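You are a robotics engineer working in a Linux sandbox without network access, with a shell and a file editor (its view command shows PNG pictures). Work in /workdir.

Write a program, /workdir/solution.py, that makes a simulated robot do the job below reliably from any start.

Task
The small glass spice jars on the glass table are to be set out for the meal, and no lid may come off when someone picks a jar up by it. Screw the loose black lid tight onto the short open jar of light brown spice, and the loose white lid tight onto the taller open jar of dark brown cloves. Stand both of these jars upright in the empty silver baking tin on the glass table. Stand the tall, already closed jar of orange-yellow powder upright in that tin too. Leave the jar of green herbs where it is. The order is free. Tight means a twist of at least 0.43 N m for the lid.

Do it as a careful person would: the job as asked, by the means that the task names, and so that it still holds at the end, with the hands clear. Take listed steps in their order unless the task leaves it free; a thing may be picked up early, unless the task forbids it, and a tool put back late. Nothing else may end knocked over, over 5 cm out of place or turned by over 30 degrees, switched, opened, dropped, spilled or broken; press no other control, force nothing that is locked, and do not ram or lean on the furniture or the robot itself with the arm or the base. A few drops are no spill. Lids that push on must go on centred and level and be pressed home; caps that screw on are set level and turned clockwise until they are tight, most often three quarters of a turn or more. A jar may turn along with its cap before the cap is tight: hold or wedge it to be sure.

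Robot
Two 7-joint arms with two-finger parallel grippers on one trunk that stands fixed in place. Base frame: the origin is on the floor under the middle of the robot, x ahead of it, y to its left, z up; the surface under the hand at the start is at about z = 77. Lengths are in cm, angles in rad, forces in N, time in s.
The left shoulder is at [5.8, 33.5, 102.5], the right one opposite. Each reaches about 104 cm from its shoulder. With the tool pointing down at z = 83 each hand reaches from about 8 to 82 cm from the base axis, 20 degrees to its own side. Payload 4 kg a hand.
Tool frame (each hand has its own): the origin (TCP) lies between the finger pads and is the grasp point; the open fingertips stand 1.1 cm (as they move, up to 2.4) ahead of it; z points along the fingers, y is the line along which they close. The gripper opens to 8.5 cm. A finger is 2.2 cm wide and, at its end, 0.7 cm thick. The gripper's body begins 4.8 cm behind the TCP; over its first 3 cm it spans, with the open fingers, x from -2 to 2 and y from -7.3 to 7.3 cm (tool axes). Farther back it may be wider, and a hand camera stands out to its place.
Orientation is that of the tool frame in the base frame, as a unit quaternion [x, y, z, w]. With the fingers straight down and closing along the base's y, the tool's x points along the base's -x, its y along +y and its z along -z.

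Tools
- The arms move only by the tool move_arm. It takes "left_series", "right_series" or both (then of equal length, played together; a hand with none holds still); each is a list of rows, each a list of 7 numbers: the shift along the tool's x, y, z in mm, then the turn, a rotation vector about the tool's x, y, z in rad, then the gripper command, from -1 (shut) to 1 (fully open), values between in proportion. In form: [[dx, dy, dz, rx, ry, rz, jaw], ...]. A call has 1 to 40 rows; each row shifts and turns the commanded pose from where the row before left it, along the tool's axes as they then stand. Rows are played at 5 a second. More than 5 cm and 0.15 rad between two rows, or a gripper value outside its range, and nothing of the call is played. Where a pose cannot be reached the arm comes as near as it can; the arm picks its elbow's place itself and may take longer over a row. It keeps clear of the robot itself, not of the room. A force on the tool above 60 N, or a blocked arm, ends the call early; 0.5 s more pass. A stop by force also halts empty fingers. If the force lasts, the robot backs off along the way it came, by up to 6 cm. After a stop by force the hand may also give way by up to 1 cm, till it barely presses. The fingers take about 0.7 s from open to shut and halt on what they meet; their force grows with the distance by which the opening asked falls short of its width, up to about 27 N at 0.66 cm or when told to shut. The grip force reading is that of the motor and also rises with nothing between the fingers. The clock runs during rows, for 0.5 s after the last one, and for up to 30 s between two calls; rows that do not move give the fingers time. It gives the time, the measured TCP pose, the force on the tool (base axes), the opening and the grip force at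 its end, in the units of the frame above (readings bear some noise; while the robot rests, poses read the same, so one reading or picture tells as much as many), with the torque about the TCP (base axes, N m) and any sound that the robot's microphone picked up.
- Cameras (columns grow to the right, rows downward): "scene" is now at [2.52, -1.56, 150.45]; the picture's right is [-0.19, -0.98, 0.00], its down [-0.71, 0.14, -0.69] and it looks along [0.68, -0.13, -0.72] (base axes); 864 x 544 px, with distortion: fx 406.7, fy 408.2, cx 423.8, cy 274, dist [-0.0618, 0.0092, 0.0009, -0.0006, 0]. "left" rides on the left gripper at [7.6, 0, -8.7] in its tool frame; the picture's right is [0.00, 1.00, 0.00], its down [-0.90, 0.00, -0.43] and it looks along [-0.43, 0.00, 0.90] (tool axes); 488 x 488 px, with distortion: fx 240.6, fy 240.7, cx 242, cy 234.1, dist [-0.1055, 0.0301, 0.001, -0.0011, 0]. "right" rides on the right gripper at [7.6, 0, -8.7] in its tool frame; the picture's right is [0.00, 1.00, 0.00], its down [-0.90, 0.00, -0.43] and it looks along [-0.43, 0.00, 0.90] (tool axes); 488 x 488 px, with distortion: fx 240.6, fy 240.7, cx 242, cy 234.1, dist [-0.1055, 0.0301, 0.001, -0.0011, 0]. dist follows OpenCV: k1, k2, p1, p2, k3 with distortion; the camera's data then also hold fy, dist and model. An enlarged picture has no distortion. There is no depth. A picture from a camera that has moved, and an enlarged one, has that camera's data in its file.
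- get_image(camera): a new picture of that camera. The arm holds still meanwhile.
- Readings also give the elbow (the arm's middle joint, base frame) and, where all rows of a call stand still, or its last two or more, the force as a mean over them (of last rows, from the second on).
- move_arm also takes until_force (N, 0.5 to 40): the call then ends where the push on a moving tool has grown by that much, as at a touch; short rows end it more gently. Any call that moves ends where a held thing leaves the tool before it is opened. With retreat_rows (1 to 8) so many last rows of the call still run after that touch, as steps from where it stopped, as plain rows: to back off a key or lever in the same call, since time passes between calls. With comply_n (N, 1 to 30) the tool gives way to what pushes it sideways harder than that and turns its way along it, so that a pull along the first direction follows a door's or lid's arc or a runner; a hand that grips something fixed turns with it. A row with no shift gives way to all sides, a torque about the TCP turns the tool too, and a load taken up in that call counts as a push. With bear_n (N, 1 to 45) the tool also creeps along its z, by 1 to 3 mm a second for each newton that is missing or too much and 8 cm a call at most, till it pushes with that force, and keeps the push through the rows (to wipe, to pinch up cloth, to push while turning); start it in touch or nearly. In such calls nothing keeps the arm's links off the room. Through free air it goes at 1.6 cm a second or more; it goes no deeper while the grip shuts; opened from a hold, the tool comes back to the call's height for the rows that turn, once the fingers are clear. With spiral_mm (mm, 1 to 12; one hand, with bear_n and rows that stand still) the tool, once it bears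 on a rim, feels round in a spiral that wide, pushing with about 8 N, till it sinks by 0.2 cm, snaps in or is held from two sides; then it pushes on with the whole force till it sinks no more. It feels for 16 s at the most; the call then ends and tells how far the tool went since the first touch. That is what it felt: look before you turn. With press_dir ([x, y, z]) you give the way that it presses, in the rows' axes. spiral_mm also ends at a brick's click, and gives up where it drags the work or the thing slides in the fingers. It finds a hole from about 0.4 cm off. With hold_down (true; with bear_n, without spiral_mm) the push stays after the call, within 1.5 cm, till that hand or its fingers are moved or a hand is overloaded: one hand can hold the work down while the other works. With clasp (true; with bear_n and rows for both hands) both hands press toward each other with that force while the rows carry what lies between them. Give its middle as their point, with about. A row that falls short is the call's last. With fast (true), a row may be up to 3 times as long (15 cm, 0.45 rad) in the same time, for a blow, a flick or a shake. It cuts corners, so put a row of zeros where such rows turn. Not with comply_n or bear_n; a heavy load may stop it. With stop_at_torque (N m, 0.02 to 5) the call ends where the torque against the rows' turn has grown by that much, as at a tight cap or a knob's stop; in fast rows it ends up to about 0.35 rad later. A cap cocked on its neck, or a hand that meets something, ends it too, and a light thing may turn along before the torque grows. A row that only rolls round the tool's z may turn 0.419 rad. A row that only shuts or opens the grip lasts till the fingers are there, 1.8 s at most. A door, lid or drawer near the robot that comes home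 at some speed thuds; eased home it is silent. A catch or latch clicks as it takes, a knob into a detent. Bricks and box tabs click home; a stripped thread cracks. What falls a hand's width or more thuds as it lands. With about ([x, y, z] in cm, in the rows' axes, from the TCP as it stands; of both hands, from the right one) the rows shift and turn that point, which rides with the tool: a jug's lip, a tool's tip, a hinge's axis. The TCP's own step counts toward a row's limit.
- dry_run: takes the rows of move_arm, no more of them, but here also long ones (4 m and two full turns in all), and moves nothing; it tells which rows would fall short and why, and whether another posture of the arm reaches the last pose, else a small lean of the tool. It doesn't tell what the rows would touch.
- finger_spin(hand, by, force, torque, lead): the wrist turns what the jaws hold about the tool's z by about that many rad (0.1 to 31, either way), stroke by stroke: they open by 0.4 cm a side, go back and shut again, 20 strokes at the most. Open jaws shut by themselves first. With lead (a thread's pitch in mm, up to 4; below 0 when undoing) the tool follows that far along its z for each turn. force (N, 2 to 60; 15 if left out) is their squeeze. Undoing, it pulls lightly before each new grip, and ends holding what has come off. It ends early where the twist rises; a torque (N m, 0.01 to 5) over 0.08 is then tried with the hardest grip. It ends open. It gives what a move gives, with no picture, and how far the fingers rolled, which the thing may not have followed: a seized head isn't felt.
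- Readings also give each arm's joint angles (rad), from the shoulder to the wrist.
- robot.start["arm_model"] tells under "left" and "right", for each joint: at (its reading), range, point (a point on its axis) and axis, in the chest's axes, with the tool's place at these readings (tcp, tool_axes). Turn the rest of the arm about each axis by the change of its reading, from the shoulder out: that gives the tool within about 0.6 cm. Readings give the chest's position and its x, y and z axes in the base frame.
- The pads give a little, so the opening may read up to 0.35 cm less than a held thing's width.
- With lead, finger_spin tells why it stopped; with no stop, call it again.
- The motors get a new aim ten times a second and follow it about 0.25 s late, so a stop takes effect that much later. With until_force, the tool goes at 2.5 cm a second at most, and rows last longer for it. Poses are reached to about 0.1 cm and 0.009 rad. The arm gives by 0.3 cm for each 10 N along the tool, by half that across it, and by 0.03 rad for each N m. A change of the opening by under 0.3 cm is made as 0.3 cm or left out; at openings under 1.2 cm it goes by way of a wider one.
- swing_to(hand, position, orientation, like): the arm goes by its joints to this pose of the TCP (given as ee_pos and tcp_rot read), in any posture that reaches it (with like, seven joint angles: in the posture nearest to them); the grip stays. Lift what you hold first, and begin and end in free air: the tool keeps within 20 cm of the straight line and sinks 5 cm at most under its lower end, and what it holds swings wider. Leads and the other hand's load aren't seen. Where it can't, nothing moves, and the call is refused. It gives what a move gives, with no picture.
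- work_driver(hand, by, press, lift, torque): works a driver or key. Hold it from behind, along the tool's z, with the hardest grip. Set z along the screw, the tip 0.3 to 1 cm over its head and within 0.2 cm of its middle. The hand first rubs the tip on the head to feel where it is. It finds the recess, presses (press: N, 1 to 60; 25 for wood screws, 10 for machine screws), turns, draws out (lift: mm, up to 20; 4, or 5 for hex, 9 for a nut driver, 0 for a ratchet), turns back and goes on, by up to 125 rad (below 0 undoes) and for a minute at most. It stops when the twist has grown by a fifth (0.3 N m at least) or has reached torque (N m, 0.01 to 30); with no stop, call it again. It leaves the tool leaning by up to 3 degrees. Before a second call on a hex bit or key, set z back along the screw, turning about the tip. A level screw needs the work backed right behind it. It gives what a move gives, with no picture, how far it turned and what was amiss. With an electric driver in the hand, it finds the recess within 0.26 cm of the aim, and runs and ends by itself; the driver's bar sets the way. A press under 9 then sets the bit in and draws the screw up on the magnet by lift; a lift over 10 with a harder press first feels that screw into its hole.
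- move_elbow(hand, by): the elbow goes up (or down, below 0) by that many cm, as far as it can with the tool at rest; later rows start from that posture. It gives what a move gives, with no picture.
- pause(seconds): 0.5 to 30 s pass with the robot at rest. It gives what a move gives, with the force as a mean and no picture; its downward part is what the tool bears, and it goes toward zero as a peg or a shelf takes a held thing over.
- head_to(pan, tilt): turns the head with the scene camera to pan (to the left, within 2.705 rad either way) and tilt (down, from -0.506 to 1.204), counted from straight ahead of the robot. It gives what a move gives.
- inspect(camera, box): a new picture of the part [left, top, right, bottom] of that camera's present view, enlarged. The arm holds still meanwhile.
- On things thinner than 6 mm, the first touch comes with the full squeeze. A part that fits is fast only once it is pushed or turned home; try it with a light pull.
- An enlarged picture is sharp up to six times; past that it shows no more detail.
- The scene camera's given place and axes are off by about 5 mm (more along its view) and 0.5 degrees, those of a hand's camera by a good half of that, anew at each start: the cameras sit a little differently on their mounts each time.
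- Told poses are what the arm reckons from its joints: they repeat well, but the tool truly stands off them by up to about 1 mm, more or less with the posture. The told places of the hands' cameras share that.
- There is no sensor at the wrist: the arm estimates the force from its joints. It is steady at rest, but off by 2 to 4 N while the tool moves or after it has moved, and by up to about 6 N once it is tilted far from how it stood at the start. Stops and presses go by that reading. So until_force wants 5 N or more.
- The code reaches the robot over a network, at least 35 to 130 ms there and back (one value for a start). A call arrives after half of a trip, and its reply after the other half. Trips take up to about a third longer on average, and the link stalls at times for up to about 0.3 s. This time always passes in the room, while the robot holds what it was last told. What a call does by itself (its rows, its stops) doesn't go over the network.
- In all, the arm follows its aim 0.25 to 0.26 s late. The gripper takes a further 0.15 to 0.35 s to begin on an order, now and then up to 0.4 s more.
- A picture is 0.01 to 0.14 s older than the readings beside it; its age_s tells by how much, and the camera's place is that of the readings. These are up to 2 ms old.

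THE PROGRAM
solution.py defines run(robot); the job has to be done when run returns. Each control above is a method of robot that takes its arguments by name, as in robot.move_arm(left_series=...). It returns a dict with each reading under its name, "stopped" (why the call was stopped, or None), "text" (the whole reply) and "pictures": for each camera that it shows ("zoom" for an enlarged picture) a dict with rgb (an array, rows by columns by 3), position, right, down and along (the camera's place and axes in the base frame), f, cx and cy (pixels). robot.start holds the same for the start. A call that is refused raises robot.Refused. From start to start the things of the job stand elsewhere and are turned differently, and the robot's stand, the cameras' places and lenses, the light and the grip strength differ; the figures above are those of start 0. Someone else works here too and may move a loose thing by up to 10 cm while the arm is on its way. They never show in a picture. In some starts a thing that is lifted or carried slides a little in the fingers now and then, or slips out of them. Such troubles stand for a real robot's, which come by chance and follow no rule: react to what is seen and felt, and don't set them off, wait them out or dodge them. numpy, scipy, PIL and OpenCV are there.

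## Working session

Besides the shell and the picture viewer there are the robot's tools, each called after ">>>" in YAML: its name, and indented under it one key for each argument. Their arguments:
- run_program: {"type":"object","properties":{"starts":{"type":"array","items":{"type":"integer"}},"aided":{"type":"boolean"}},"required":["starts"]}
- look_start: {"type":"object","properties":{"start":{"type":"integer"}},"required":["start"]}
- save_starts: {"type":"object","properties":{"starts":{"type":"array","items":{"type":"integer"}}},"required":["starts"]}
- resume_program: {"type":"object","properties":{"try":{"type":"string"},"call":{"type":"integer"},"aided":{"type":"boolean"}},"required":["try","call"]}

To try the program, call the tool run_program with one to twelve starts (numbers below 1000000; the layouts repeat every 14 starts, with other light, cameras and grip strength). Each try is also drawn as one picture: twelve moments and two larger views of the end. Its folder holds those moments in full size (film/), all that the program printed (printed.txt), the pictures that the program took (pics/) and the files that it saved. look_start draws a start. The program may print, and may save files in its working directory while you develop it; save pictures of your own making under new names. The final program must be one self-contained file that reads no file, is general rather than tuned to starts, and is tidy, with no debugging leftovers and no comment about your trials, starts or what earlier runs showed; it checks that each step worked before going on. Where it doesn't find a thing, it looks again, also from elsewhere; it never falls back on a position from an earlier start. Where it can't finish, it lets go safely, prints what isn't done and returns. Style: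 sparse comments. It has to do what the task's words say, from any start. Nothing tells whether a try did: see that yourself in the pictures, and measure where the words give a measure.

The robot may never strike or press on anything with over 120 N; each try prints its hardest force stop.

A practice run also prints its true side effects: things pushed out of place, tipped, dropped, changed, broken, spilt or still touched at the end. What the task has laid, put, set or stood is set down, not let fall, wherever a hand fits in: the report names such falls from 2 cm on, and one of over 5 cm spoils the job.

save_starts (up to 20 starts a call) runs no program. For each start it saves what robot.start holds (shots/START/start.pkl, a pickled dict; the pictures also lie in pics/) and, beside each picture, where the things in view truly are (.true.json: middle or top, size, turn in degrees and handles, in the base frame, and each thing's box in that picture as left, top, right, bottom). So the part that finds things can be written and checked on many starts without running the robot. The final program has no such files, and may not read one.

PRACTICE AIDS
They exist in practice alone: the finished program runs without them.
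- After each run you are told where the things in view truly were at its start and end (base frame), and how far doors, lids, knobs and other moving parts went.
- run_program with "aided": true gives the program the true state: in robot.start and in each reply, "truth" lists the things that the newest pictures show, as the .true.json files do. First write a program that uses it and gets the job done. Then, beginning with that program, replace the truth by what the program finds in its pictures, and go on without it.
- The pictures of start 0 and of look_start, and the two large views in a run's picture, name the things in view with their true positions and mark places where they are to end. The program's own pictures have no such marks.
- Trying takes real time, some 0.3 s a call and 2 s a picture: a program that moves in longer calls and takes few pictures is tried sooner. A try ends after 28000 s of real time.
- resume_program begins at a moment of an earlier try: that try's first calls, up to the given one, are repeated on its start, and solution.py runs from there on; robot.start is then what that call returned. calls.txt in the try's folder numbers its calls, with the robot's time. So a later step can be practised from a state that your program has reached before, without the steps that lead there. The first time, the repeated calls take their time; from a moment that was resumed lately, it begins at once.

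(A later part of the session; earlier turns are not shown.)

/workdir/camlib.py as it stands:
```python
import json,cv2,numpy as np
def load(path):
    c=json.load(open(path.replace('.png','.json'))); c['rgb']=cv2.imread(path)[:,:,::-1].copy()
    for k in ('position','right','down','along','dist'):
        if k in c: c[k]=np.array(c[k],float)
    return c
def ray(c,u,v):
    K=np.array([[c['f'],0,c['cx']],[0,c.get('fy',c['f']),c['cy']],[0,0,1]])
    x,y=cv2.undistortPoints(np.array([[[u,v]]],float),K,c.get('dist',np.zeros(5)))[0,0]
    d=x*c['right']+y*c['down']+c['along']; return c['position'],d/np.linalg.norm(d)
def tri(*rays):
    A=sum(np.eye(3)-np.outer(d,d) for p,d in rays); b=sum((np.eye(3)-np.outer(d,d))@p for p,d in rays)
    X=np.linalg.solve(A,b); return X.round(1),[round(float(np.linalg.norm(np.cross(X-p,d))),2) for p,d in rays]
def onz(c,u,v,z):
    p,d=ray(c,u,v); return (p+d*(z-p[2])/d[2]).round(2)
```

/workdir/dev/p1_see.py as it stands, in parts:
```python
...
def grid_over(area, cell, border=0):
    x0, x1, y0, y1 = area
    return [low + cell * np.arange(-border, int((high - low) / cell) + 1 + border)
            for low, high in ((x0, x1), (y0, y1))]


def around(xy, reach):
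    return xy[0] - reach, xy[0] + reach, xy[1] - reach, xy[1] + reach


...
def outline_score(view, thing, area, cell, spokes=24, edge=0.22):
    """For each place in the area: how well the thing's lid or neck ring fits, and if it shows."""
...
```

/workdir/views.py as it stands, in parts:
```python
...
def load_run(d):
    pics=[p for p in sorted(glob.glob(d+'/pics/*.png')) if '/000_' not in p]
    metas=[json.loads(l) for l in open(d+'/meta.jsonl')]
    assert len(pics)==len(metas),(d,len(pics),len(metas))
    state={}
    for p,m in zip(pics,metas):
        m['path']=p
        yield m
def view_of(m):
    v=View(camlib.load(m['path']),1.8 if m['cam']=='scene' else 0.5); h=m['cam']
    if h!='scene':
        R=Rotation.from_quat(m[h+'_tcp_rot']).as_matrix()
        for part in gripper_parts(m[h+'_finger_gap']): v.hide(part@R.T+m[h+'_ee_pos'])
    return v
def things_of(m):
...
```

View /tmp/m.png

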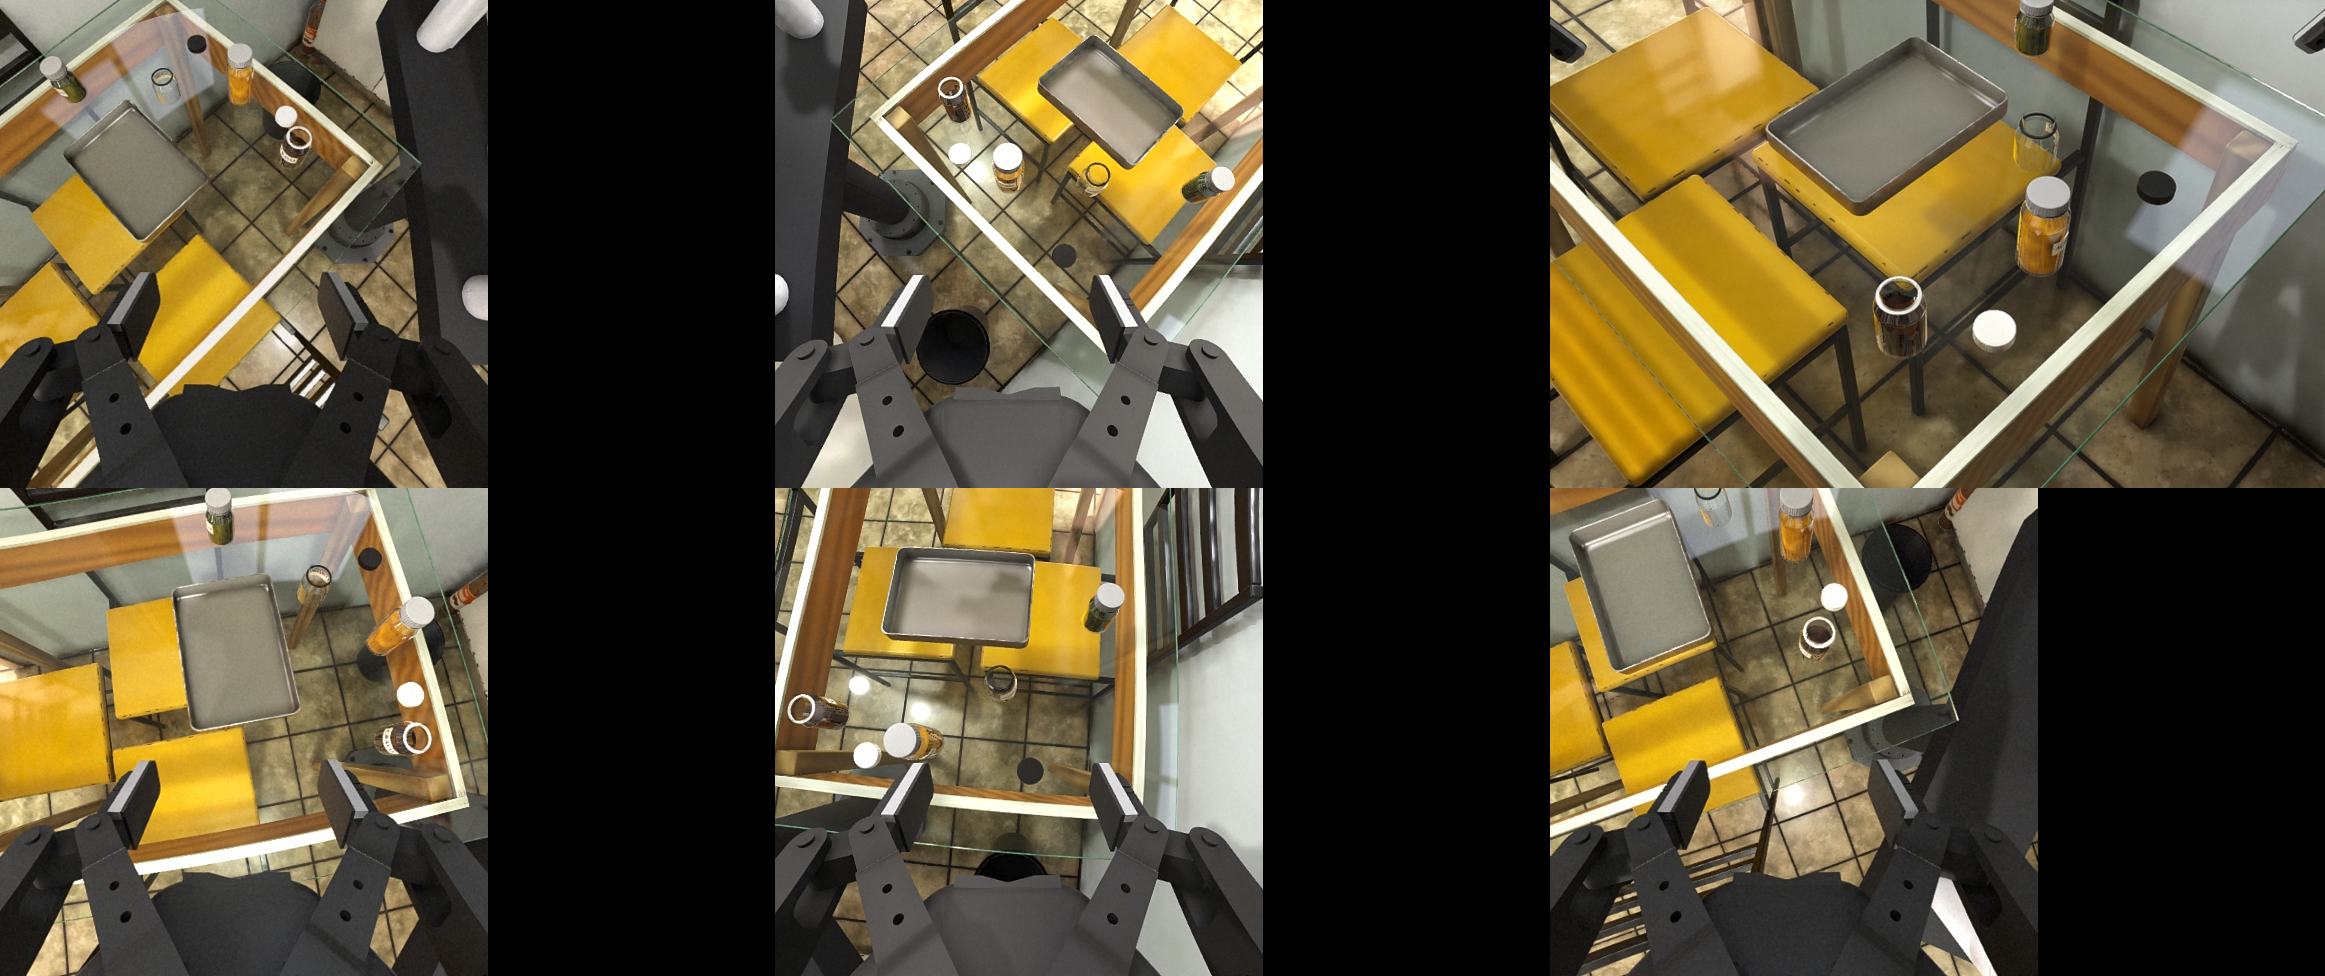

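```bash
cd /workdir && cat > perview.py <<'E'
from views import *
import multiprocessing as mp
def one(d):
    out=[]
    for m in load_run(d):
        if 'survey' not in m['who']:
            if out: break
            continue
        if m['cam']=='scene' and m['kind']!='inspect': continue
        v=view_of(m); line=f"{d[9:]} {m['cam'][0]} "
        for t in sorted(things_of(m),key=lambda t:t.name):
            area=around(t.xy,3.0); sc,shown=outline_score(v,t,area,0.1); xs,ys=grid_over(area,0.1)
            i,j=np.unravel_index(sc.argmax(),sc.shape)
            line+=f" {t.name[:5]} {sc[i,j]:.2f}({xs[i]-t.xy[0]:+.1f},{ys[j]-t.xy[1]:+.1f})"+('' if shown[i,j] else '?')
        out.append(line)
    return out
if __name__=='__main__':
    with mp.Pool(2) as p:
        for o in p.imap(one,sys.argv[1:]): print('\n'.join(o))
E
export OMP_NUM_THREADS=1; python3 perview.py runs/015_start34; python3 perview.py runs/01[35]_start* > /tmp/pv.txt; python3 - <<'E'
import re,numpy as np
R={'l':[],'r':[],'s':[]}
for l in open('/tmp/pv.txt'):
    c=l.split()[1]
    for n,s,x,y,q in re.findall(r'(\w+) ([\d.]+)\(([-+\d.]+),([-+\d.]+)\)(\??)',l):
        if float(s)>0.6 and not q: R[c].append(max(abs(float(x)),abs(float(y))))
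for c in R: print(c,len(R[c]),np.percentile(R[c],[50,75,90,97,100]))
E
```

```text
start34 l  black 0.94(+0.5,+0.8) clovO 1.00(+0.5,+0.3) cumO 1.00(+0.3,+0.4) turm 0.81(+0.6,+0.6) white 1.00(+0.7,+0.4)
start34 r  black 0.99(-0.9,-0.3) clovO 1.00(-0.5,-0.9) cumO 1.00(-1.1,-0.7) turm 0.99(-0.6,-0.5) white 0.89(-0.5,-0.6)
start34 s  black 1.00(+1.4,-1.2) clovO 1.00(+1.2,-0.6) cumO 0.96(+1.6,-1.0) turm 1.00(+1.2,-0.8) white 1.00(+1.0,-0.8)
start34 l  black 0.85(+0.5,+1.1) clovO 1.00(+0.6,+0.4) cumO 1.00(+0.3,+0.6) herb 0.85(+0.2,+0.8) turm 0.81(+0.5,+0.8) white 1.00(+0.6,+0.5)
start34 r  black 0.95(-0.6,+0.2) clovO 1.00(-0.3,-0.4) cumO 0.73(-0.7,-0.1) herb 1.00(-1.2,+0.0) turm 0.99(-0.4,-0.1) white 1.00(-0.4,-0.2)
start34 l  clovO 1.00(+0.2,+0.4) cumO 0.62(-0.1,+0.8)? turm 0.53(-0.2,+1.8) white 1.00(+0.3,+0.5)
start34 r  black 0.90(-1.2,+0.1) clovO 1.00(-0.7,-0.6) cumO 1.00(-1.4,-0.4) turm 1.00(-0.9,-0.2) white 0.97(-0.8,-0.3)
l 131 [0.4 0.6 0.8 1.1 1.4]
r 147 [0.4  0.6  0.84 1.1  1.4 ]
s 100 [0.7   1.    1.2   1.603 1.8  ]
```

```bash
cd /workdir && ls && cat build.sh && wc -l dev/*.py && cat dev/p0_head.py dev/p1_see.py
```

```text
__pycache__
build.sh
camlib.py
crop.py
dev
evalp.py
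inh.sh
ls.sh
mos.py
moved.py
patches
perview.py
pics
plansim.py
pr.sh
recheck_eval.py
ringeval.py
ringgeo.py
runs
shots
solution.py
start0
survey_dbg.py
survey_eval.py
tin_dbg.py
tin_eval.py
tr.py
views.py
#!/bin/bash
cd /workdir; cat dev/p0_head.py dev/p1_see.py dev/p2_shape.py dev/p3_hand.py dev/p4_plan.py dev/p5_job.py > solution.py
if [ "$1" != final ]; then cat dev/dbg.py >> solution.py; fi
if [ -n "$2" ]; then cat $2 >> solution.py; fi
python3 -m py_compile solution.py
   52 dev/base.py
   65 dev/dbg.py
  123 dev/p0_head.py
  210 dev/p1_see.py
   84 dev/p2_shape.py
  164 dev/p3_hand.py
  160 dev/p4_plan.py
  381 dev/p5_job.py
 1239 total
"""Screw the loose lids onto the two open spice jars and stand three jars in the baking tin.

The right hand holds a jar from the side while the left hand seats and turns its lid.
Lengths are in cm and angles in rad. A hand's pose is (x, y, z, heading, lean): the heading
points to the camera's side of the hand, and the fingers lean that way from straight down.
"""
from collections import Counter
from contextlib import suppress
from copy import deepcopy
from dataclasses import dataclass, replace
from functools import lru_cache
from itertools import product

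import cv2
import numpy as np
from scipy.ndimage import maximum_filter
from scipy.spatial import Delaunay
from scipy.spatial.transform import Rotation

rad = np.radians

TABLE = 77.0
AREA = (28.0, 108.0, -48.0, 48.0)
JAR_RADIUS, LID_RADIUS, LID_HEIGHT = 2.6, 2.2, 1.3
RING_RADIUS, RING_DEPTH = 1.98, 1.25
CAP_RISE = 0.35
TIN_HALF, TIN_HEIGHT, TIN_FLOOR = np.array([13.0, 9.0]), 3.0, 0.4

HOVER = TABLE + 19.5
LIFTS = (2.2, 4.2, 8.6, 11.0, 12.8)
EASY_REACH = (56.0, 0.0)
HOLD_LEAN, STANDOFF = rad(76), 7.0
STROKE = rad(80)
TIGHT, TIGHTEN_TO = 0.43, 0.85
SEEN, SURE = 0.6, 0.75
MAX_STEPS, MAX_FAILURES = 30, 6

PARKED = {"left": (42, 40, 108, rad(-60), 0), "right": (42, -42, 108, rad(60), 0)}
LOOKOUTS = [
    {"left": (57, 29, 110, rad(-90), rad(35)), "right": (58, -28, 110, rad(90), rad(32))},
    {"left": (66, 22, 106, rad(-55), rad(32)), "right": (66, -22, 106, rad(50), rad(32))},
    {"left": (44, 20, 106, rad(-65), rad(25)), "right": (46, -24, 106, rad(60), rad(25))},
]


class Setback(Exception):
    """A step did not work; the job goes on after a fresh look."""


@dataclass(eq=False)
class Thing:
    name: str
    bare_height: float
    shade: int  # of its lid or neck ring: 1 white, 0 grey, -1 black
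    filling: str = None
    lid: "Thing" = None  # the loose lid that belongs on it
    is_lid: bool = False
    capped: bool = False
    tight: bool = False
    top_up: bool = True  # None while it is in doubt
    found: bool = False
    xy: np.ndarray = None  # where it was last seen or left
    base: float = 0.0  # how high above the table it stands

    @property
    def is_open(self):
        return self.lid is not None and not self.capped

    @property
    def radius(self):
        return LID_RADIUS if self.is_lid else JAR_RADIUS

    @property
    def height(self):
        return self.bare_height + CAP_RISE * self.capped

    @property
    def top(self):
        return TABLE + self.base + self.height


@dataclass
class Tin:
    xy: np.ndarray
    yaw: float

    @property
    def axes(self):
        return np.array([unit(self.yaw), unit(self.yaw + np.pi / 2)])

    def floor(self, xy):
        return TIN_FLOOR * (self.inset(xy) > 0)

    def inset(self, xy):
        """How far points lie inside the rim; below zero outside."""
        over = np.abs((xy - self.xy) @ self.axes.T) - TIN_HALF + 1.5
        return 1.5 - np.linalg.norm(np.maximum(over, 0), axis=-1) - np.minimum(over.max(-1), 0)


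def unit(angle):
    return np.array([np.cos(angle), np.sin(angle)])


def wrap(angle):
    return (angle + np.pi) % (2 * np.pi) - np.pi


def dist(a, b):
    return float(np.linalg.norm(np.asarray(a) - b))


def ramp(value, low, high):
    return np.clip((value - low) / (high - low), 0, 1)


def circle(xy, radius, z):
    return np.array([[*(xy + radius * unit(a)), z] for a in np.arange(16) * np.pi / 8])


def tip_length(gap):
    return 2.4 - 1.3 * (gap / 8.5) ** 2.7


# ---------------------------------------------------------------- seeing

class View:
    """A picture as log brightness, redness and yellowness, sampled at places in the room."""

    def __init__(self, picture, slack):
        self.slack = slack
        self.origin = np.array(picture["position"], float)
        self.axes = np.array([picture[k] for k in ("right", "down", "along")], float)
        self.lens = (picture["f"], picture.get("fy", picture["f"]), picture["cx"], picture["cy"])
        self.distortion = picture.get("dist", np.zeros(5))
        smooth = cv2.GaussianBlur(np.asarray(picture["rgb"], np.float32), (0, 0), 0.6)
        r, g, b = np.moveaxis(np.log(smooth + 12), 2, 0)
        light = np.log(smooth @ np.float32([0.4, 0.45, 0.15]) + 12)
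        self.image = np.dstack([light, r - g, (r + g) / 2 - b, np.ones_like(r)])

    def project(self, points):
        x, y, z = np.moveaxis((points - self.origin) @ self.axes.T, -1, 0)
        x, y = (np.clip(a / np.maximum(z, 0.5), -1.6, 1.6) for a in (x, y))
        k1, k2, p1, p2, _ = self.distortion
        r2 = x * x + y * y
        gain = 1 + k1 * r2 + k2 * r2 * r2
        fx, fy, cx, cy = self.lens
        u = fx * (x * gain + 2 * p1 * x * y + p2 * (r2 + 2 * x * x)) + cx
        v = fy * (y * gain + 2 * p2 * x * y + p1 * (r2 + 2 * y * y)) + cy
        return np.stack([u, v], -1).astype(np.float32)

    def hide(self, corners):
        hull = cv2.convexHull(self.project(corners).round().astype(np.int32))
        cv2.fillConvexPoly(self.image, hull, (0, 0, 0, 0))

    def is_above(self, xy, z):
        return dist(self.origin[:2], xy) < 1.2 * (self.origin[2] - z)

    def hide_behind(self, things, z):
        """Leaves out what these things cover of the level z."""
        for thing in things:
            if thing.top > z + 1.5:
                self.hide(np.vstack([circle(thing.xy, LID_RADIUS, h) for h in (z, thing.top)]))

    def plane(self, xs, ys, z):
        """Colours on a level grid, and which of them are in sight."""
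        grid = np.stack(np.meshgrid(xs, ys, [z], indexing="ij"), -1)[:, :, 0]
        seen = cv2.remap(self.image, self.project(grid), None, cv2.INTER_LINEAR)
        return np.moveaxis(seen[..., :3], 2, 0).copy(), seen[..., 3] > 0.99


def grid_over(area, cell, border=0):
    x0, x1, y0, y1 = area
    return [low + cell * np.arange(-border, int((high - low) / cell) + 1 + border)
            for low, high in ((x0, x1), (y0, y1))]


def around(xy, reach):
    return xy[0] - reach, xy[0] + reach, xy[1] - reach, xy[1] + reach


def filling_match(view, thing, xs, ys):
    """How well the colour under a lid fits the jar's spice; 1 where the view can't tell."""
    best, known = 0.0, False
    for height in (1.0, 2.2, 0.55 * thing.height):
        (light, red, yellow), seen = view.plane(xs, ys, TABLE + height)
        match = {"orange": ramp(yellow, 0.4, 0.7) * ramp(red, 0.1, 0.2) * ramp(light, 3.6, 4.0),
                 "brown": ramp(light, 4.5, 4.1) * ramp(red, 0.0, 0.1)}[thing.filling]
        best, known = np.maximum(best, match * seen), known | seen
    sideways = np.hypot(xs[:, None] - view.origin[0], ys[None] - view.origin[1])
    known = known & (sideways * (thing.height - 2.2) / (view.origin[2] - TABLE) > 3.0)
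    return np.where(known, best, 1.0)


def outline_score(view, thing, area, cell, spokes=24, edge=0.22):
    """For each place in the area: how well the thing's lid or neck ring fits, and if it shows."""
    pad = int(2.8 / cell)
    xs, ys = grid_over(area, cell)
    wide = grid_over(area, cell, pad)
    ways = [unit(a) for a in np.arange(spokes) * 2 * np.pi / spokes]
    top, seen = view.plane(*wide, thing.top - RING_DEPTH * thing.is_open)

    def at(image, offset):
        i, j = np.rint(offset / cell).astype(int) + pad
        return image[..., i:i + len(xs), j:j + len(ys)]

    def ring_fit(way):
        ring, outer, inner = (at(top, (RING_RADIUS + side * (edge + 0.25)) * way)
                              for side in (0, 1, -1))
        ridge = np.minimum(thing.shade * (ring[0] - outer[0]), thing.shade * (ring[0] - inner[0]))
        greyer = np.minimum(outer[2], inner[2]) - ring[2]
        return np.clip(np.maximum(ridge / 0.2, np.minimum(greyer / 0.12, 0.7)), -0.5, 1)

    def lid_fit(way):
        inside, out = at(top, (LID_RADIUS - edge - 0.05) * way), (LID_RADIUS + edge) * way
        if thing.shade:
            facing = ((view.origin[0] - xs[:, None]) * way[0]
                      + (view.origin[1] - ys[None]) * way[1]) > LID_RADIUS
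            step = inside - np.where(facing, at(foot, out), at(top, out))
            contrast = np.maximum(thing.shade * step[0] / 0.25, np.minimum(-step[2] / 0.15, 0.8))
        else:
            contrast = np.abs(inside - at(top, out)).sum(0) / 0.375
        return np.clip(contrast, -1, 1) - ramp(np.abs(inside - own).sum(0), 0.25, 0.9)

    prior = 1.0
    if not thing.is_open:
        foot = view.plane(*wide, thing.top - LID_HEIGHT)[0]
        own = sum(at(top, way) for way in ways[::2]) / len(ways[::2])
        tone = {1: (4.5, 4.9), 0: (4.1, 4.5), -1: (5.3, 4.8)}[thing.shade]
        prior = ramp(own[0], *tone) * ramp(np.abs(own[1:]).sum(0), 0.7, 0.35)
        if thing.filling:
            prior = prior * (0.4 + 0.6 * filling_match(view, thing, xs, ys))
    total = shown = 0.0
    for way in ways:
        visible = at(seen, (LID_RADIUS + edge) * way)
        total = total + (ring_fit if thing.is_open else lid_fit)(way) * visible
        shown = shown + visible
    return np.maximum(total / np.maximum(shown, 0.8 * spokes), 0) * prior, shown >= 0.7 * spokes


def staying_put(xs, ys, last):
    """A bonus for the place where a thing was, and a penalty for places far from it."""
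    if last is None:
        return 0.0
    away = np.hypot(xs[:, None] - last[0], ys[None] - last[1])
    return 0.2 * (ramp(away, 2.0, 1.5) - ramp(away, 12.0, 14.0))


def search(views, thing, area, others=(), cell=0.14):
    """The best place for a thing by all views together, and its score."""
    total = weight = 0.0
    for view in views:
        score, shown = outline_score(view, thing, area, cell)
        spread = maximum_filter(score, 2 * int(view.slack / cell) + 1)
        total = total + cv2.GaussianBlur(spread.astype(np.float32), (0, 0), 0.3 / cell) * shown
        weight = weight + shown
    xs, ys = grid_over(area, cell)
    fused = total / np.maximum(weight, min(2, len(views))) + staying_put(xs, ys, thing.xy)
    for other in others:
        fused[np.hypot(xs[:, None] - other.xy[0], ys[None] - other.xy[1]) < 3.5] = 0
    i, j = np.unravel_index(fused.argmax(), fused.shape)
    return np.array([xs[i], ys[j]]), float(fused[i, j])


def search_all(views, things):
    """Each thing's best place and its score; tall things first, since they hide lower ones."""
    views, placed, results = deepcopy(views), [], {}
    for thing in sorted(things, key=lambda thing: -thing.height):
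        for view in views:
            view.hide_behind(placed, thing.top)
        xy, score = results[thing] = search(views, thing, AREA, placed)
        if score > SEEN:
            placed.append(replace(thing, xy=xy))
    return results


def pinpoint(view, thing, xy, reach=1.2, cell=0.03):
    """The thing's exact place near xy as one view has it."""
    area = around(xy, reach)
    score = np.mean([outline_score(view, thing, area, cell, 40, edge)[0]
                     for edge in (0.08, 0.22)], axis=0)
    xs, ys = grid_over(area, cell)
    peak = np.maximum(score - 0.9 * score.max(), 0) + 1e-12
    return np.array([peak.sum(1) @ xs, peak.sum(0) @ ys]) / peak.sum()


def search_tin(views, area, last, cell=0.4):
    """The tin by the edges of its rim and its grey floor, and its score."""
    pad = int(16.4 / cell)
    xs, ys = grid_over(area, cell)
    fine = grid_over(area, cell / 2, 2 * pad)
    size = (len(ys) + 2 * pad, len(xs) + 2 * pad)
    angles = rad(np.arange(0, 180, 2.5))
    edges, grey, sight = np.zeros((len(angles), size[1], size[0]), np.float32), 0.0, 0.0

    def coarse(image):
        image = cv2.GaussianBlur(image.astype(np.float32), (0, 0), 1.0)
        return np.pad(image, (0, 1))[::2, ::2][:size[1], :size[0]]

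    for view in views:
        colour, seen = view.plane(*fine, TABLE + TIN_HEIGHT)
        seen = cv2.erode(seen.astype(np.uint8), np.ones((5, 5), np.uint8))
        gx, gy = np.gradient(colour, axis=(1, 2))
        xx, yy, xy = (coarse((a * b).sum(0) * seen) for a, b in ((gx, gx), (gy, gy), (gx, gy)))
        for k, angle in enumerate(angles):
            across = (xx - yy) * np.cos(2 * angle) + 2 * xy * np.sin(2 * angle)
            aligned = ramp(across / (xx + yy + 0.003), 0.3, 0.9).astype(np.float32)
            edges[k] += cv2.GaussianBlur(aligned, (0, 0), 0.7 * view.slack / cell)
        grey = grey + coarse(ramp(np.abs(colour[1]) + np.abs(colour[2]), 0.45, 0.25) * seen)
        sight = sight + coarse(seen)

    def mean(image, kernel):
        total, weight = (cv2.filter2D(a, -1, kernel / kernel.sum())[pad:-pad, pad:-pad]
                         for a in (image, sight))
        return np.maximum(total, 0) / np.maximum(weight, 1.8)

    offsets = cell * np.arange(-pad, pad + 1)
    offsets = np.stack(np.meshgrid(offsets, offsets, indexing="ij"), -1)
    best = (None, -1.0)
    for k, yaw in enumerate(angles):
        local = offsets @ Tin(0, yaw).axes.T
        inside = np.abs(local) < TIN_HALF - 1.5
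        score = 0.3 + 0.7 * mean(grey, 1.0 * inside.all(-1))
        for axis, sign in product((0, 1), (1, -1)):
            side = ramp(np.abs(sign * local[..., axis] - TIN_HALF[axis] + 0.15), cell, 0)
            facing = edges[(k + axis * len(angles) // 2) % len(angles)]
            score = score * mean(facing, side * inside[..., 1 - axis]) ** 0.25
        score = score + 0.4 * staying_put(xs, ys, last and last.xy)
        i, j = np.unravel_index(score.argmax(), score.shape)
        if score[i, j] > best[1]:
            best = (Tin(np.array([xs[i], ys[j]]), yaw), float(score[i, j]))
    return best
```

```bash
cd /workdir && cat dev/p2_shape.py dev/p3_hand.py
```

```text
# ---------------------------------------------------------------- the hands' shape

def frame(pose):
    (c, s), (level, lean) = unit(pose[3]), unit(pose[4])
    return np.array([[level * c, s, lean * c], [level * s, -c, lean * s], [lean, 0, -level]])


def box(xs, ys, zs, step=None):
    """A box's corners, or with a step a lattice that fills it."""
    return np.array(list(product(*(
        np.linspace(a, b, int(abs(b - a) / step) + 2 if step else 2) for a, b in (xs, ys, zs)))))


def gripper_parts(gap):
    """Corners of the convex parts of the gripper that its own camera sees, in tool axes."""
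    half, tip = gap / 2, tip_length(gap)
    parts = [box((-2, 3.6), (-4, 4), (-5.0, -7.5))]
    for side in (1, -1):
        root = box((-1.4, 1.4), (side * half, side * (half + 2.2)), (tip - 4, tip - 4))
        parts.append(np.vstack([box((-1.2, 1.2), (side * half, side * (half + 0.9)), (tip, tip)), root]))
        parts.append(np.vstack([box((-2, 2), (side * (half - 0.3), side * (half + 3.4)), (tip - 4, tip - 5)),
                                box((-2, 2), (side * 0.5, side * 7.3), (-7.5, -7.5))]))
    return parts


@lru_cache(None)
def hand_lattice(gap):
    """Points that fill the hand, its wrist and its camera's line of sight, in tool axes."""
    half, tip = gap / 2, tip_length(gap)
    parts = [box((-2, 2), (-4, 4), (-4.8, -8), 1.5), box((6.3, 9.6), (-1.6, 1.6), (-7.8, -11.5), 1.5),
             box((4, 8.5), (-4.7, 4.7), (-15, -18.5), 2.0), np.linspace((4, 0, -3.5), (7, 0, -8), 4)]
    for side in (1, -1):
        for back in np.arange(0, 4.5, 1.0):
            parts.append(box((-1.1, 1.1), (side * half, side * (half + 0.7 + 0.55 * back)),
                             (tip - back, tip - back), 1.2))
        parts.append(box((-2, 2), (side * half, side * (5 + 0.27 * gap)), (tip - 5, -8), 1.5))
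    parts.append([[*unit(a) * (4.0 if z > -14 else 5.2), z]
                  for a in np.arange(0, 6.2, 0.39) for z in np.arange(-8, -37, -2.0)])
    return np.vstack(parts)


def hand_points(pose, gap):
    return hand_lattice(gap) @ frame(pose).T + pose[:3]


def raised(pose, by):
    return pose + [0, 0, by, 0, 0]


def hovering(pose):
    return raised(pose, max(HOVER - pose[2], 0))


def grasp_pose(thing, xy, base, heading, lean):
    if thing.is_lid:
        z = 0.25 + tip_length(2 * LID_RADIUS) * np.cos(lean) + 1.1 * np.sin(lean)
    else:
        z = thing.height - 3.1
    return np.array([*xy, TABLE + base + z, heading, lean])


def holding_pose(xy, heading, back=0.0):
    """The side grip on a jar at xy, drawn back along the fingers by so much."""
    pose = np.array([*xy, TABLE + 2.9, heading, HOLD_LEAN])
    pose[:3] -= (0.8 + back) * frame(pose)[:, 2]
    return pose


def quarter_turns(xy, heading):
    """Poses that tip a lid onto its edge and then on over, held by a corner of the fingertips."""
    def pinch(corner, height, lean):
        pose = np.array([*xy, TABLE + height, heading, rad(lean)])
        pose[:3] -= frame(pose) @ [corner, 0, 1.75]
        return pose

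    flat, on_edge = LID_HEIGHT / 2, LID_RADIUS
    return [[pinch(corner, before, 60), pinch(corner, 3.8, 60), pinch(corner, 3.8, -30), pinch(corner, after, -30)]
            for corner, before, after in ((-0.85, flat, on_edge), (0.85, on_edge, flat))]


def opening(thing):
    return 7.0 if thing.is_lid else 8.0


# ---------------------------------------------------------------- moving

class Link:
    """The robot with its newest readings."""

    def __init__(self, robot):
        self.robot = robot
        self.readings = dict(robot.start)

    def call(self, name, **arguments):
        try:
            reply = getattr(self.robot, name)(**arguments)
        except self.robot.Refused as refusal:
            raise Setback(f"{name} was refused: {refusal}") from None
        self.readings.update(reply)
        return reply


class Hand:
    """One arm; pose and axes are the commanded ones, from which rows count."""

    def __init__(self, link, side):
        self.link, self.side = link, side
        model = link.readings["arm_model"][side]
        self.shoulder = np.add(link.readings["chest position"], model["point"][1])
        self.roll_sign = -np.sign(np.dot(model["axis"][6], model["tool_axes"][2]))
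        self.jaw = 2 * min(self.gap, 8.5) / 8.5 - 1
        self.load = self.taken_at = None
        self.sync()

    def read(self, name):
        return np.array(self.link.readings[f"{self.side}_{name}"], float)

    @property
    def gap(self):
        return float(self.read("finger_gap"))

    def outward(self, xy):
        return np.arctan2(xy[1] - self.shoulder[1], xy[0] - self.shoulder[0])

    def measured(self):
        place, axes = self.read("ee_pos"), Rotation.from_quat(self.read("tcp_rot")).as_matrix()
        rough = self.outward(place) + self.roll_sign * self.read("joint angles")[6]
        heading = rough + wrap(np.arctan2(axes[0, 1], -axes[1, 1]) - rough)
        lean = np.arctan2(axes[:2, 2] @ unit(heading), -axes[2, 2])
        return np.array([*place, heading, lean]), axes

    def sync(self):
        self.pose, self.axes = self.measured()

    def reaches(self, pose):
        wrist = pose[:3] - 31.0 * frame(pose)[:, 2]
        swing = abs(pose[3] - self.outward(pose))
        return 30 < dist(wrist, self.shoulder) < 70.5 and swing < rad(100 if pose[4] else 155)

    def rows(self, goals, step=4.0, turn=0.13):
        """Eased rows through the goals, and the pose after each."""
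        pose, axes, rows, poses = self.pose, self.axes, [], []
        for goal in goals:
            way = np.asarray(goal, float) - pose
            if np.abs(way).max() < 1e-3:
                continue
            need = max(np.linalg.norm(way[:3]) / step, np.linalg.norm(way[3:]) / turn)
            shares = np.ones(1) if need < 0.5 else np.r_[0.4, np.ones(int(need + 0.2)), 0.4]
            for share in shares / shares.sum():
                after = frame(pose + share * way)
                rows.append([*(10 * share * way[:3] @ axes),
                             *Rotation.from_matrix(axes.T @ after).as_rotvec(), self.jaw])
                pose, axes = pose + share * way, after
                poses.append(pose)
        return np.array(rows).tolist(), poses

    def play(self, rows, **options):
        stopped = self.link.call("move_arm", **{f"{self.side}_series": rows}, **options)["stopped"]
        if stopped:
            self.sync()
        return stopped or ""

    def follow(self, goals, step=4.0, turn=0.13, **options):
        """Goes through the goals; gives the reason if the arm stopped on the way."""
        rows, poses = self.rows(goals, step, turn)
        for i in range(0, len(rows), 40):
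            stopped = self.play(rows[i:i + 40], **options)
            if stopped:
                return stopped
            self.pose = poses[i:i + 40][-1]
            self.axes = frame(self.pose)
        return ""

    def move(self, *goals, **options):
        stopped = self.follow(goals, **options)
        self.check_load()
        if stopped or dist(self.read("ee_pos"), self.pose[:3]) > 1.2:
            self.sync()
            raise Setback(f"the {self.side} hand did not get there ({stopped or 'fell short'})")

    def settle(self, goal):
        """In free air: trims the command until the measured place is the goal's."""
        for _ in range(3):
            miss = goal[:3] - self.read("ee_pos")
            if np.linalg.norm(miss) < 0.1:
                break
            self.follow([np.r_[self.pose[:3] + 0.8 * miss, goal[3:]]])
        self.pose = np.r_[goal[:3], self.pose[3:]]

    def touch(self, goal, force=6.0):
        """Goes slowly toward the goal; tells whether it met something."""
        stopped = self.follow([goal], step=0.3, until_force=force)
        self.check_load()
        return bool(stopped)

    def set_gap(self, gap):
        self.jaw = 2 * gap / 8.5 - 1
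        self.play([[0.0] * 6 + [self.jaw]])

    def grip(self, thing, width):
        self.set_gap(0.0)
        if abs(self.gap - width + 0.05) > 0.3:
            raise Setback(f"the {self.side} hand has no proper grip on the {thing.name}")

    def check_load(self):
        """Lets go of a thing that has slipped; if the fingers caught its top, lowers it first."""
        if not self.load or self.gap > 2 * self.load.radius - 0.55:
            return
        lost, self.load = self.load, None
        lost.xy, lost.top_up = self.pose[:2], None
        self.link.call("pause", seconds=0.5)
        if self.gap > 1.0:
            drop = max(self.pose[2] - self.taken_at[2] + lost.base, 0)
            self.follow([raised(self.pose, -drop)], step=0.2, until_force=5.0)
        self.set_gap(8.5)
        self.link.call("pause", seconds=1.0)
        raise Setback(f"the {lost.name} slipped from the {self.side} hand")

    def can_follow(self, goals):
        rows, _ = self.rows(goals, step=25.0, turn=0.8)
        reply = self.link.call("dry_run", **{f"{self.side}_series": rows[:40]})
        return "fall short" not in reply["text"]

    def look(self):
        view = View(self.link.call("get_image", camera=self.side)["pictures"][self.side], 0.5)
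        pose, axes = self.measured()
        for part in gripper_parts(self.gap):
            view.hide(part @ axes.T + pose[:3])
        return view


def move_together(goals):
    """Moves several hands at once, each to its goal."""
    plans = {hand: hand.rows([goal]) for hand, goal in goals.items()}
    count = max(len(rows) for rows, _ in plans.values())
    link = next(iter(goals)).link
    for i in range(0, count, 40):
        series = {f"{hand.side}_series": (rows + [[0.0] * 6 + [hand.jaw]] * count)[i:min(i + 40, count)]
                  for hand, (rows, _) in plans.items()}
        stopped = link.call("move_arm", **series)["stopped"]
        if stopped:
            break
    for hand in goals:
        hand.sync()
    if stopped:
        raise Setback(f"the arms were stopped ({stopped})")
```

```bash
cd /workdir && cat dev/p4_plan.py
```

```text
# ---------------------------------------------------------------- planning

class Layout:
    """Where things stand, and which grips and ways keep clear of them."""

    def __init__(self, jars):
        self.jars, self.tin, self.known_top = jars, None, None

    @property
    def things(self):
        return self.jars + [jar.lid for jar in self.jars if jar.is_open]

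    def others(self, *skip):
        return [t for t in self.things if t.xy is not None and t not in skip]

    def mark_table(self, things):
        """The glass is hard to see, but it is there between the things that stand on it."""
        corners = self.tin.xy + box((-1, 1), (-1, 1), (0, 0))[:, :2] * TIN_HALF @ self.tin.axes
        self.known_top = Delaunay(np.vstack([corners] + [circle(t.xy, 3.0, 0)[:, :2] for t in things]))

    def on_table(self, xy):
        return self.known_top.find_simplex(xy) >= 0

    def in_tin(self, jar):
        return jar.found and self.tin.inset(jar.xy) > JAR_RADIUS - 0.6

    def clearance(self, points, *skip):
        xy, z = points[:, :2], points[:, 2]
        gaps = [np.maximum(np.abs(self.tin.inset(xy)) - 0.3, z - TABLE - TIN_HEIGHT).min()]
        gaps += [np.maximum(np.hypot(*(xy - t.xy).T) - t.radius, z - t.top).min()
                 for t in self.others(*skip)]
        return min(gaps)

    def room(self, xy, thing):
        """The distance from xy to the nearest other thing, the tin counted as solid."""
        return min([-self.tin.inset(xy)] + [dist(xy, t.xy) - t.radius for t in self.others(thing)])

    def free_places(self, thing):
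        """Places on the table with their costs; near and roomy ones are cheap."""
        places = np.array(list(product(*grid_over(AREA, 2.0))))
        rooms = [(xy, self.room(xy, thing)) for xy in places[self.on_table(places)]]
        return [(xy, 0.035 * dist(xy, thing.xy) + 0.3 * max(9 - room, 0))
                for xy, room in rooms if room > thing.radius + 3.0]

    def slots(self, jar):
        """Places in the tin with their costs; its far corners come first, so that three jars fit."""
        tin, slots = self.tin, []
        away = np.sign(tin.axes[1] @ tin.xy)
        is_last = sum(map(self.in_tin, self.others(jar))) >= 2
        for u, v in product(np.linspace(-8, 8, 9), np.linspace(-4, 4, 5)):
            xy = tin.xy + np.array([u, v]) @ tin.axes
            gap = min([dist(xy, other.xy) for other in self.others(jar)], default=99)
            waste = 0.0 if is_last else 0.3 * (8 - abs(u)) + 0.15 * (4 - away * v)
            if gap > 6.8:
                slots.append((xy, waste + 0.3 * max(9 - gap, 0)))
        return slots

    def grips(self, hand, thing, xy, lean):
        """The best pose with this lean at which the hand can take or leave the thing at xy."""
        best = (np.inf, None)
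        for swing in rad(sorted(range(-135, 136, 15), key=abs)):
            pose = grasp_pose(thing, xy, self.tin.floor(xy), hand.outward(xy) + swing, lean)
            if 0.3 * abs(swing) > best[0]:
                break
            if hand.reaches(pose) and hand.reaches(hovering(pose)):
                clear = self.clearance(hand_points(pose, opening(thing)), thing)
                cost = 0.3 * abs(swing) + max(2.0 - clear, 0)
                if clear > 0.5 and cost < best[0]:
                    best = (cost, pose)
        return best

    def transfers(self, hands, thing, goals):
        """Ways to take the thing to one of the goals as (hand, take, leave), the best first."""
        found = []
        for hand, lean in product(hands, rad([0, 10, 20, 30, 40])):
            cost, take = self.grips(hand, thing, thing.xy, lean)
            if take is None or (thing.is_lid and lean > rad(31)):
                continue
            ends = self.endings(hand, thing, lean, goals)
            found += [(cost + extra + 1.5 * lean, hand, take, leave) for extra, leave in ends[:2]]
        return [plan[1:] for plan in sorted(found, key=lambda plan: plan[0])]

    def endings(self, hand, thing, lean, goals):
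        ends = []
        for xy, extra in sorted(goals, key=lambda goal: goal[1]):
            if ends and extra > min(end[0] for end in ends):
                break
            cost, leave = self.grips(hand, thing, xy, lean)
            if leave is not None:
                ends.append((cost + extra, leave))
        return sorted(ends, key=lambda end: end[0])

    def route(self, hand, thing, start, goal):
        """Waypoints from above one grip to above another, as low as the things between allow."""
        standing = grasp_pose(thing, thing.xy, 0.0, 0.0, start[4])[2]

        def at(pose, lift):
            return raised(pose, standing + lift - pose[2])

        def lowest(pose, least):
            margin = 0.5 if min(dist(pose[:2], end[:2]) for end in (start, goal)) < 2 else 0.85
            for lift in LIFTS[LIFTS.index(least):]:
                points = np.vstack([hand_points(at(pose, lift), round(2 * thing.radius, 1)),
                                    circle(pose[:2], thing.radius, TABLE + lift)])
                if self.clearance(points, thing) > margin:
                    break
            return lift

        def climb(*corners):
            lift, cost = lowest(start, LIFTS[0]), 0.0
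            way = [at(start, lift)]
            for a, b in zip(corners, corners[1:]):
                steps = np.linspace(a, b, int(dist(a[:2], b[:2]) / 1.5 + abs(a[3] - b[3]) * 5) + 2)
                for here, ahead in zip(steps, steps[1:]):
                    need = lowest(ahead, lift)
                    if need > lift:
                        way += [at(here, lift), at(here, need)]
                    lift, cost = need, cost + need * (dist(here[:2], ahead[:2]) + abs(here[3] - ahead[3]))
                way.append(at(b, lift))
            return cost, way

        line = goal - start
        aside = np.r_[unit(np.arctan2(line[1], line[0]) + np.pi / 2), 0, 0, 0]
        bends = [start + share * line + side * out * aside
                 for share, out, side in product((0, 0.25, 0.5, 0.75, 1), (4, 8, 13), (1, -1))]
        ways = [climb(start, goal)] + [climb(start, bend, goal) for bend in bends
                                       if self.on_table(bend[:2]) and hand.reaches(at(bend, LIFTS[0]))]
        return min(ways, key=lambda way: way[0])[1]

    def flip_cost(self, hands, lid, xy):
        """The best hand and heading with which to turn the lid over at xy."""
        best = (np.inf, None, None)
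        for hand, swing in product(hands, rad(range(-60, 61, 15))):
            poses = sum(quarter_turns(xy, hand.outward(xy) + swing), [])
            if all(hand.reaches(pose) for pose in poses + [hovering(poses[0])]):
                clear = self.clearance(np.vstack([hand_points(pose, 7.0) for pose in poses]), lid)
                cost = 0.3 * abs(swing) + max(2.0 - clear, 0)
                if clear > 1.0 and cost < best[0]:
                    best = (cost, hand, poses[0][3])
        return best

    def hold_cost(self, holder, turner, jar, xy):
        """The best heading from which to hold the jar at xy while the other hand turns its lid."""
        best = (np.inf, None)
        for heading in rad(range(40, 95, 6)):
            hold, ready = holding_pose(xy, heading), holding_pose(xy, heading, STANDOFF)
            top = np.array([*xy, jar.top + 2.0, heading, 0.0])
            strokes = [top + [0, 0, 0, k * STROKE / 2, 0] for k in (-1, 0, 1)]
            if not (all(holder.reaches(p) for p in (hold, ready, hovering(ready)))
                    and all(turner.reaches(hovering(p)) for p in strokes)):
                continue
            clear = self.clearance(np.vstack(
                [hand_points(p, 8.5) for p in (hold, ready)] + [hand_points(p, 6.0) for p in strokes]),
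                jar, jar.lid)
            cost = abs(heading - rad(66)) + 0.7 * max(2.5 - clear, 0)
            if clear > 1.0 and cost < best[0]:
                best = (cost, heading)
        return best
```

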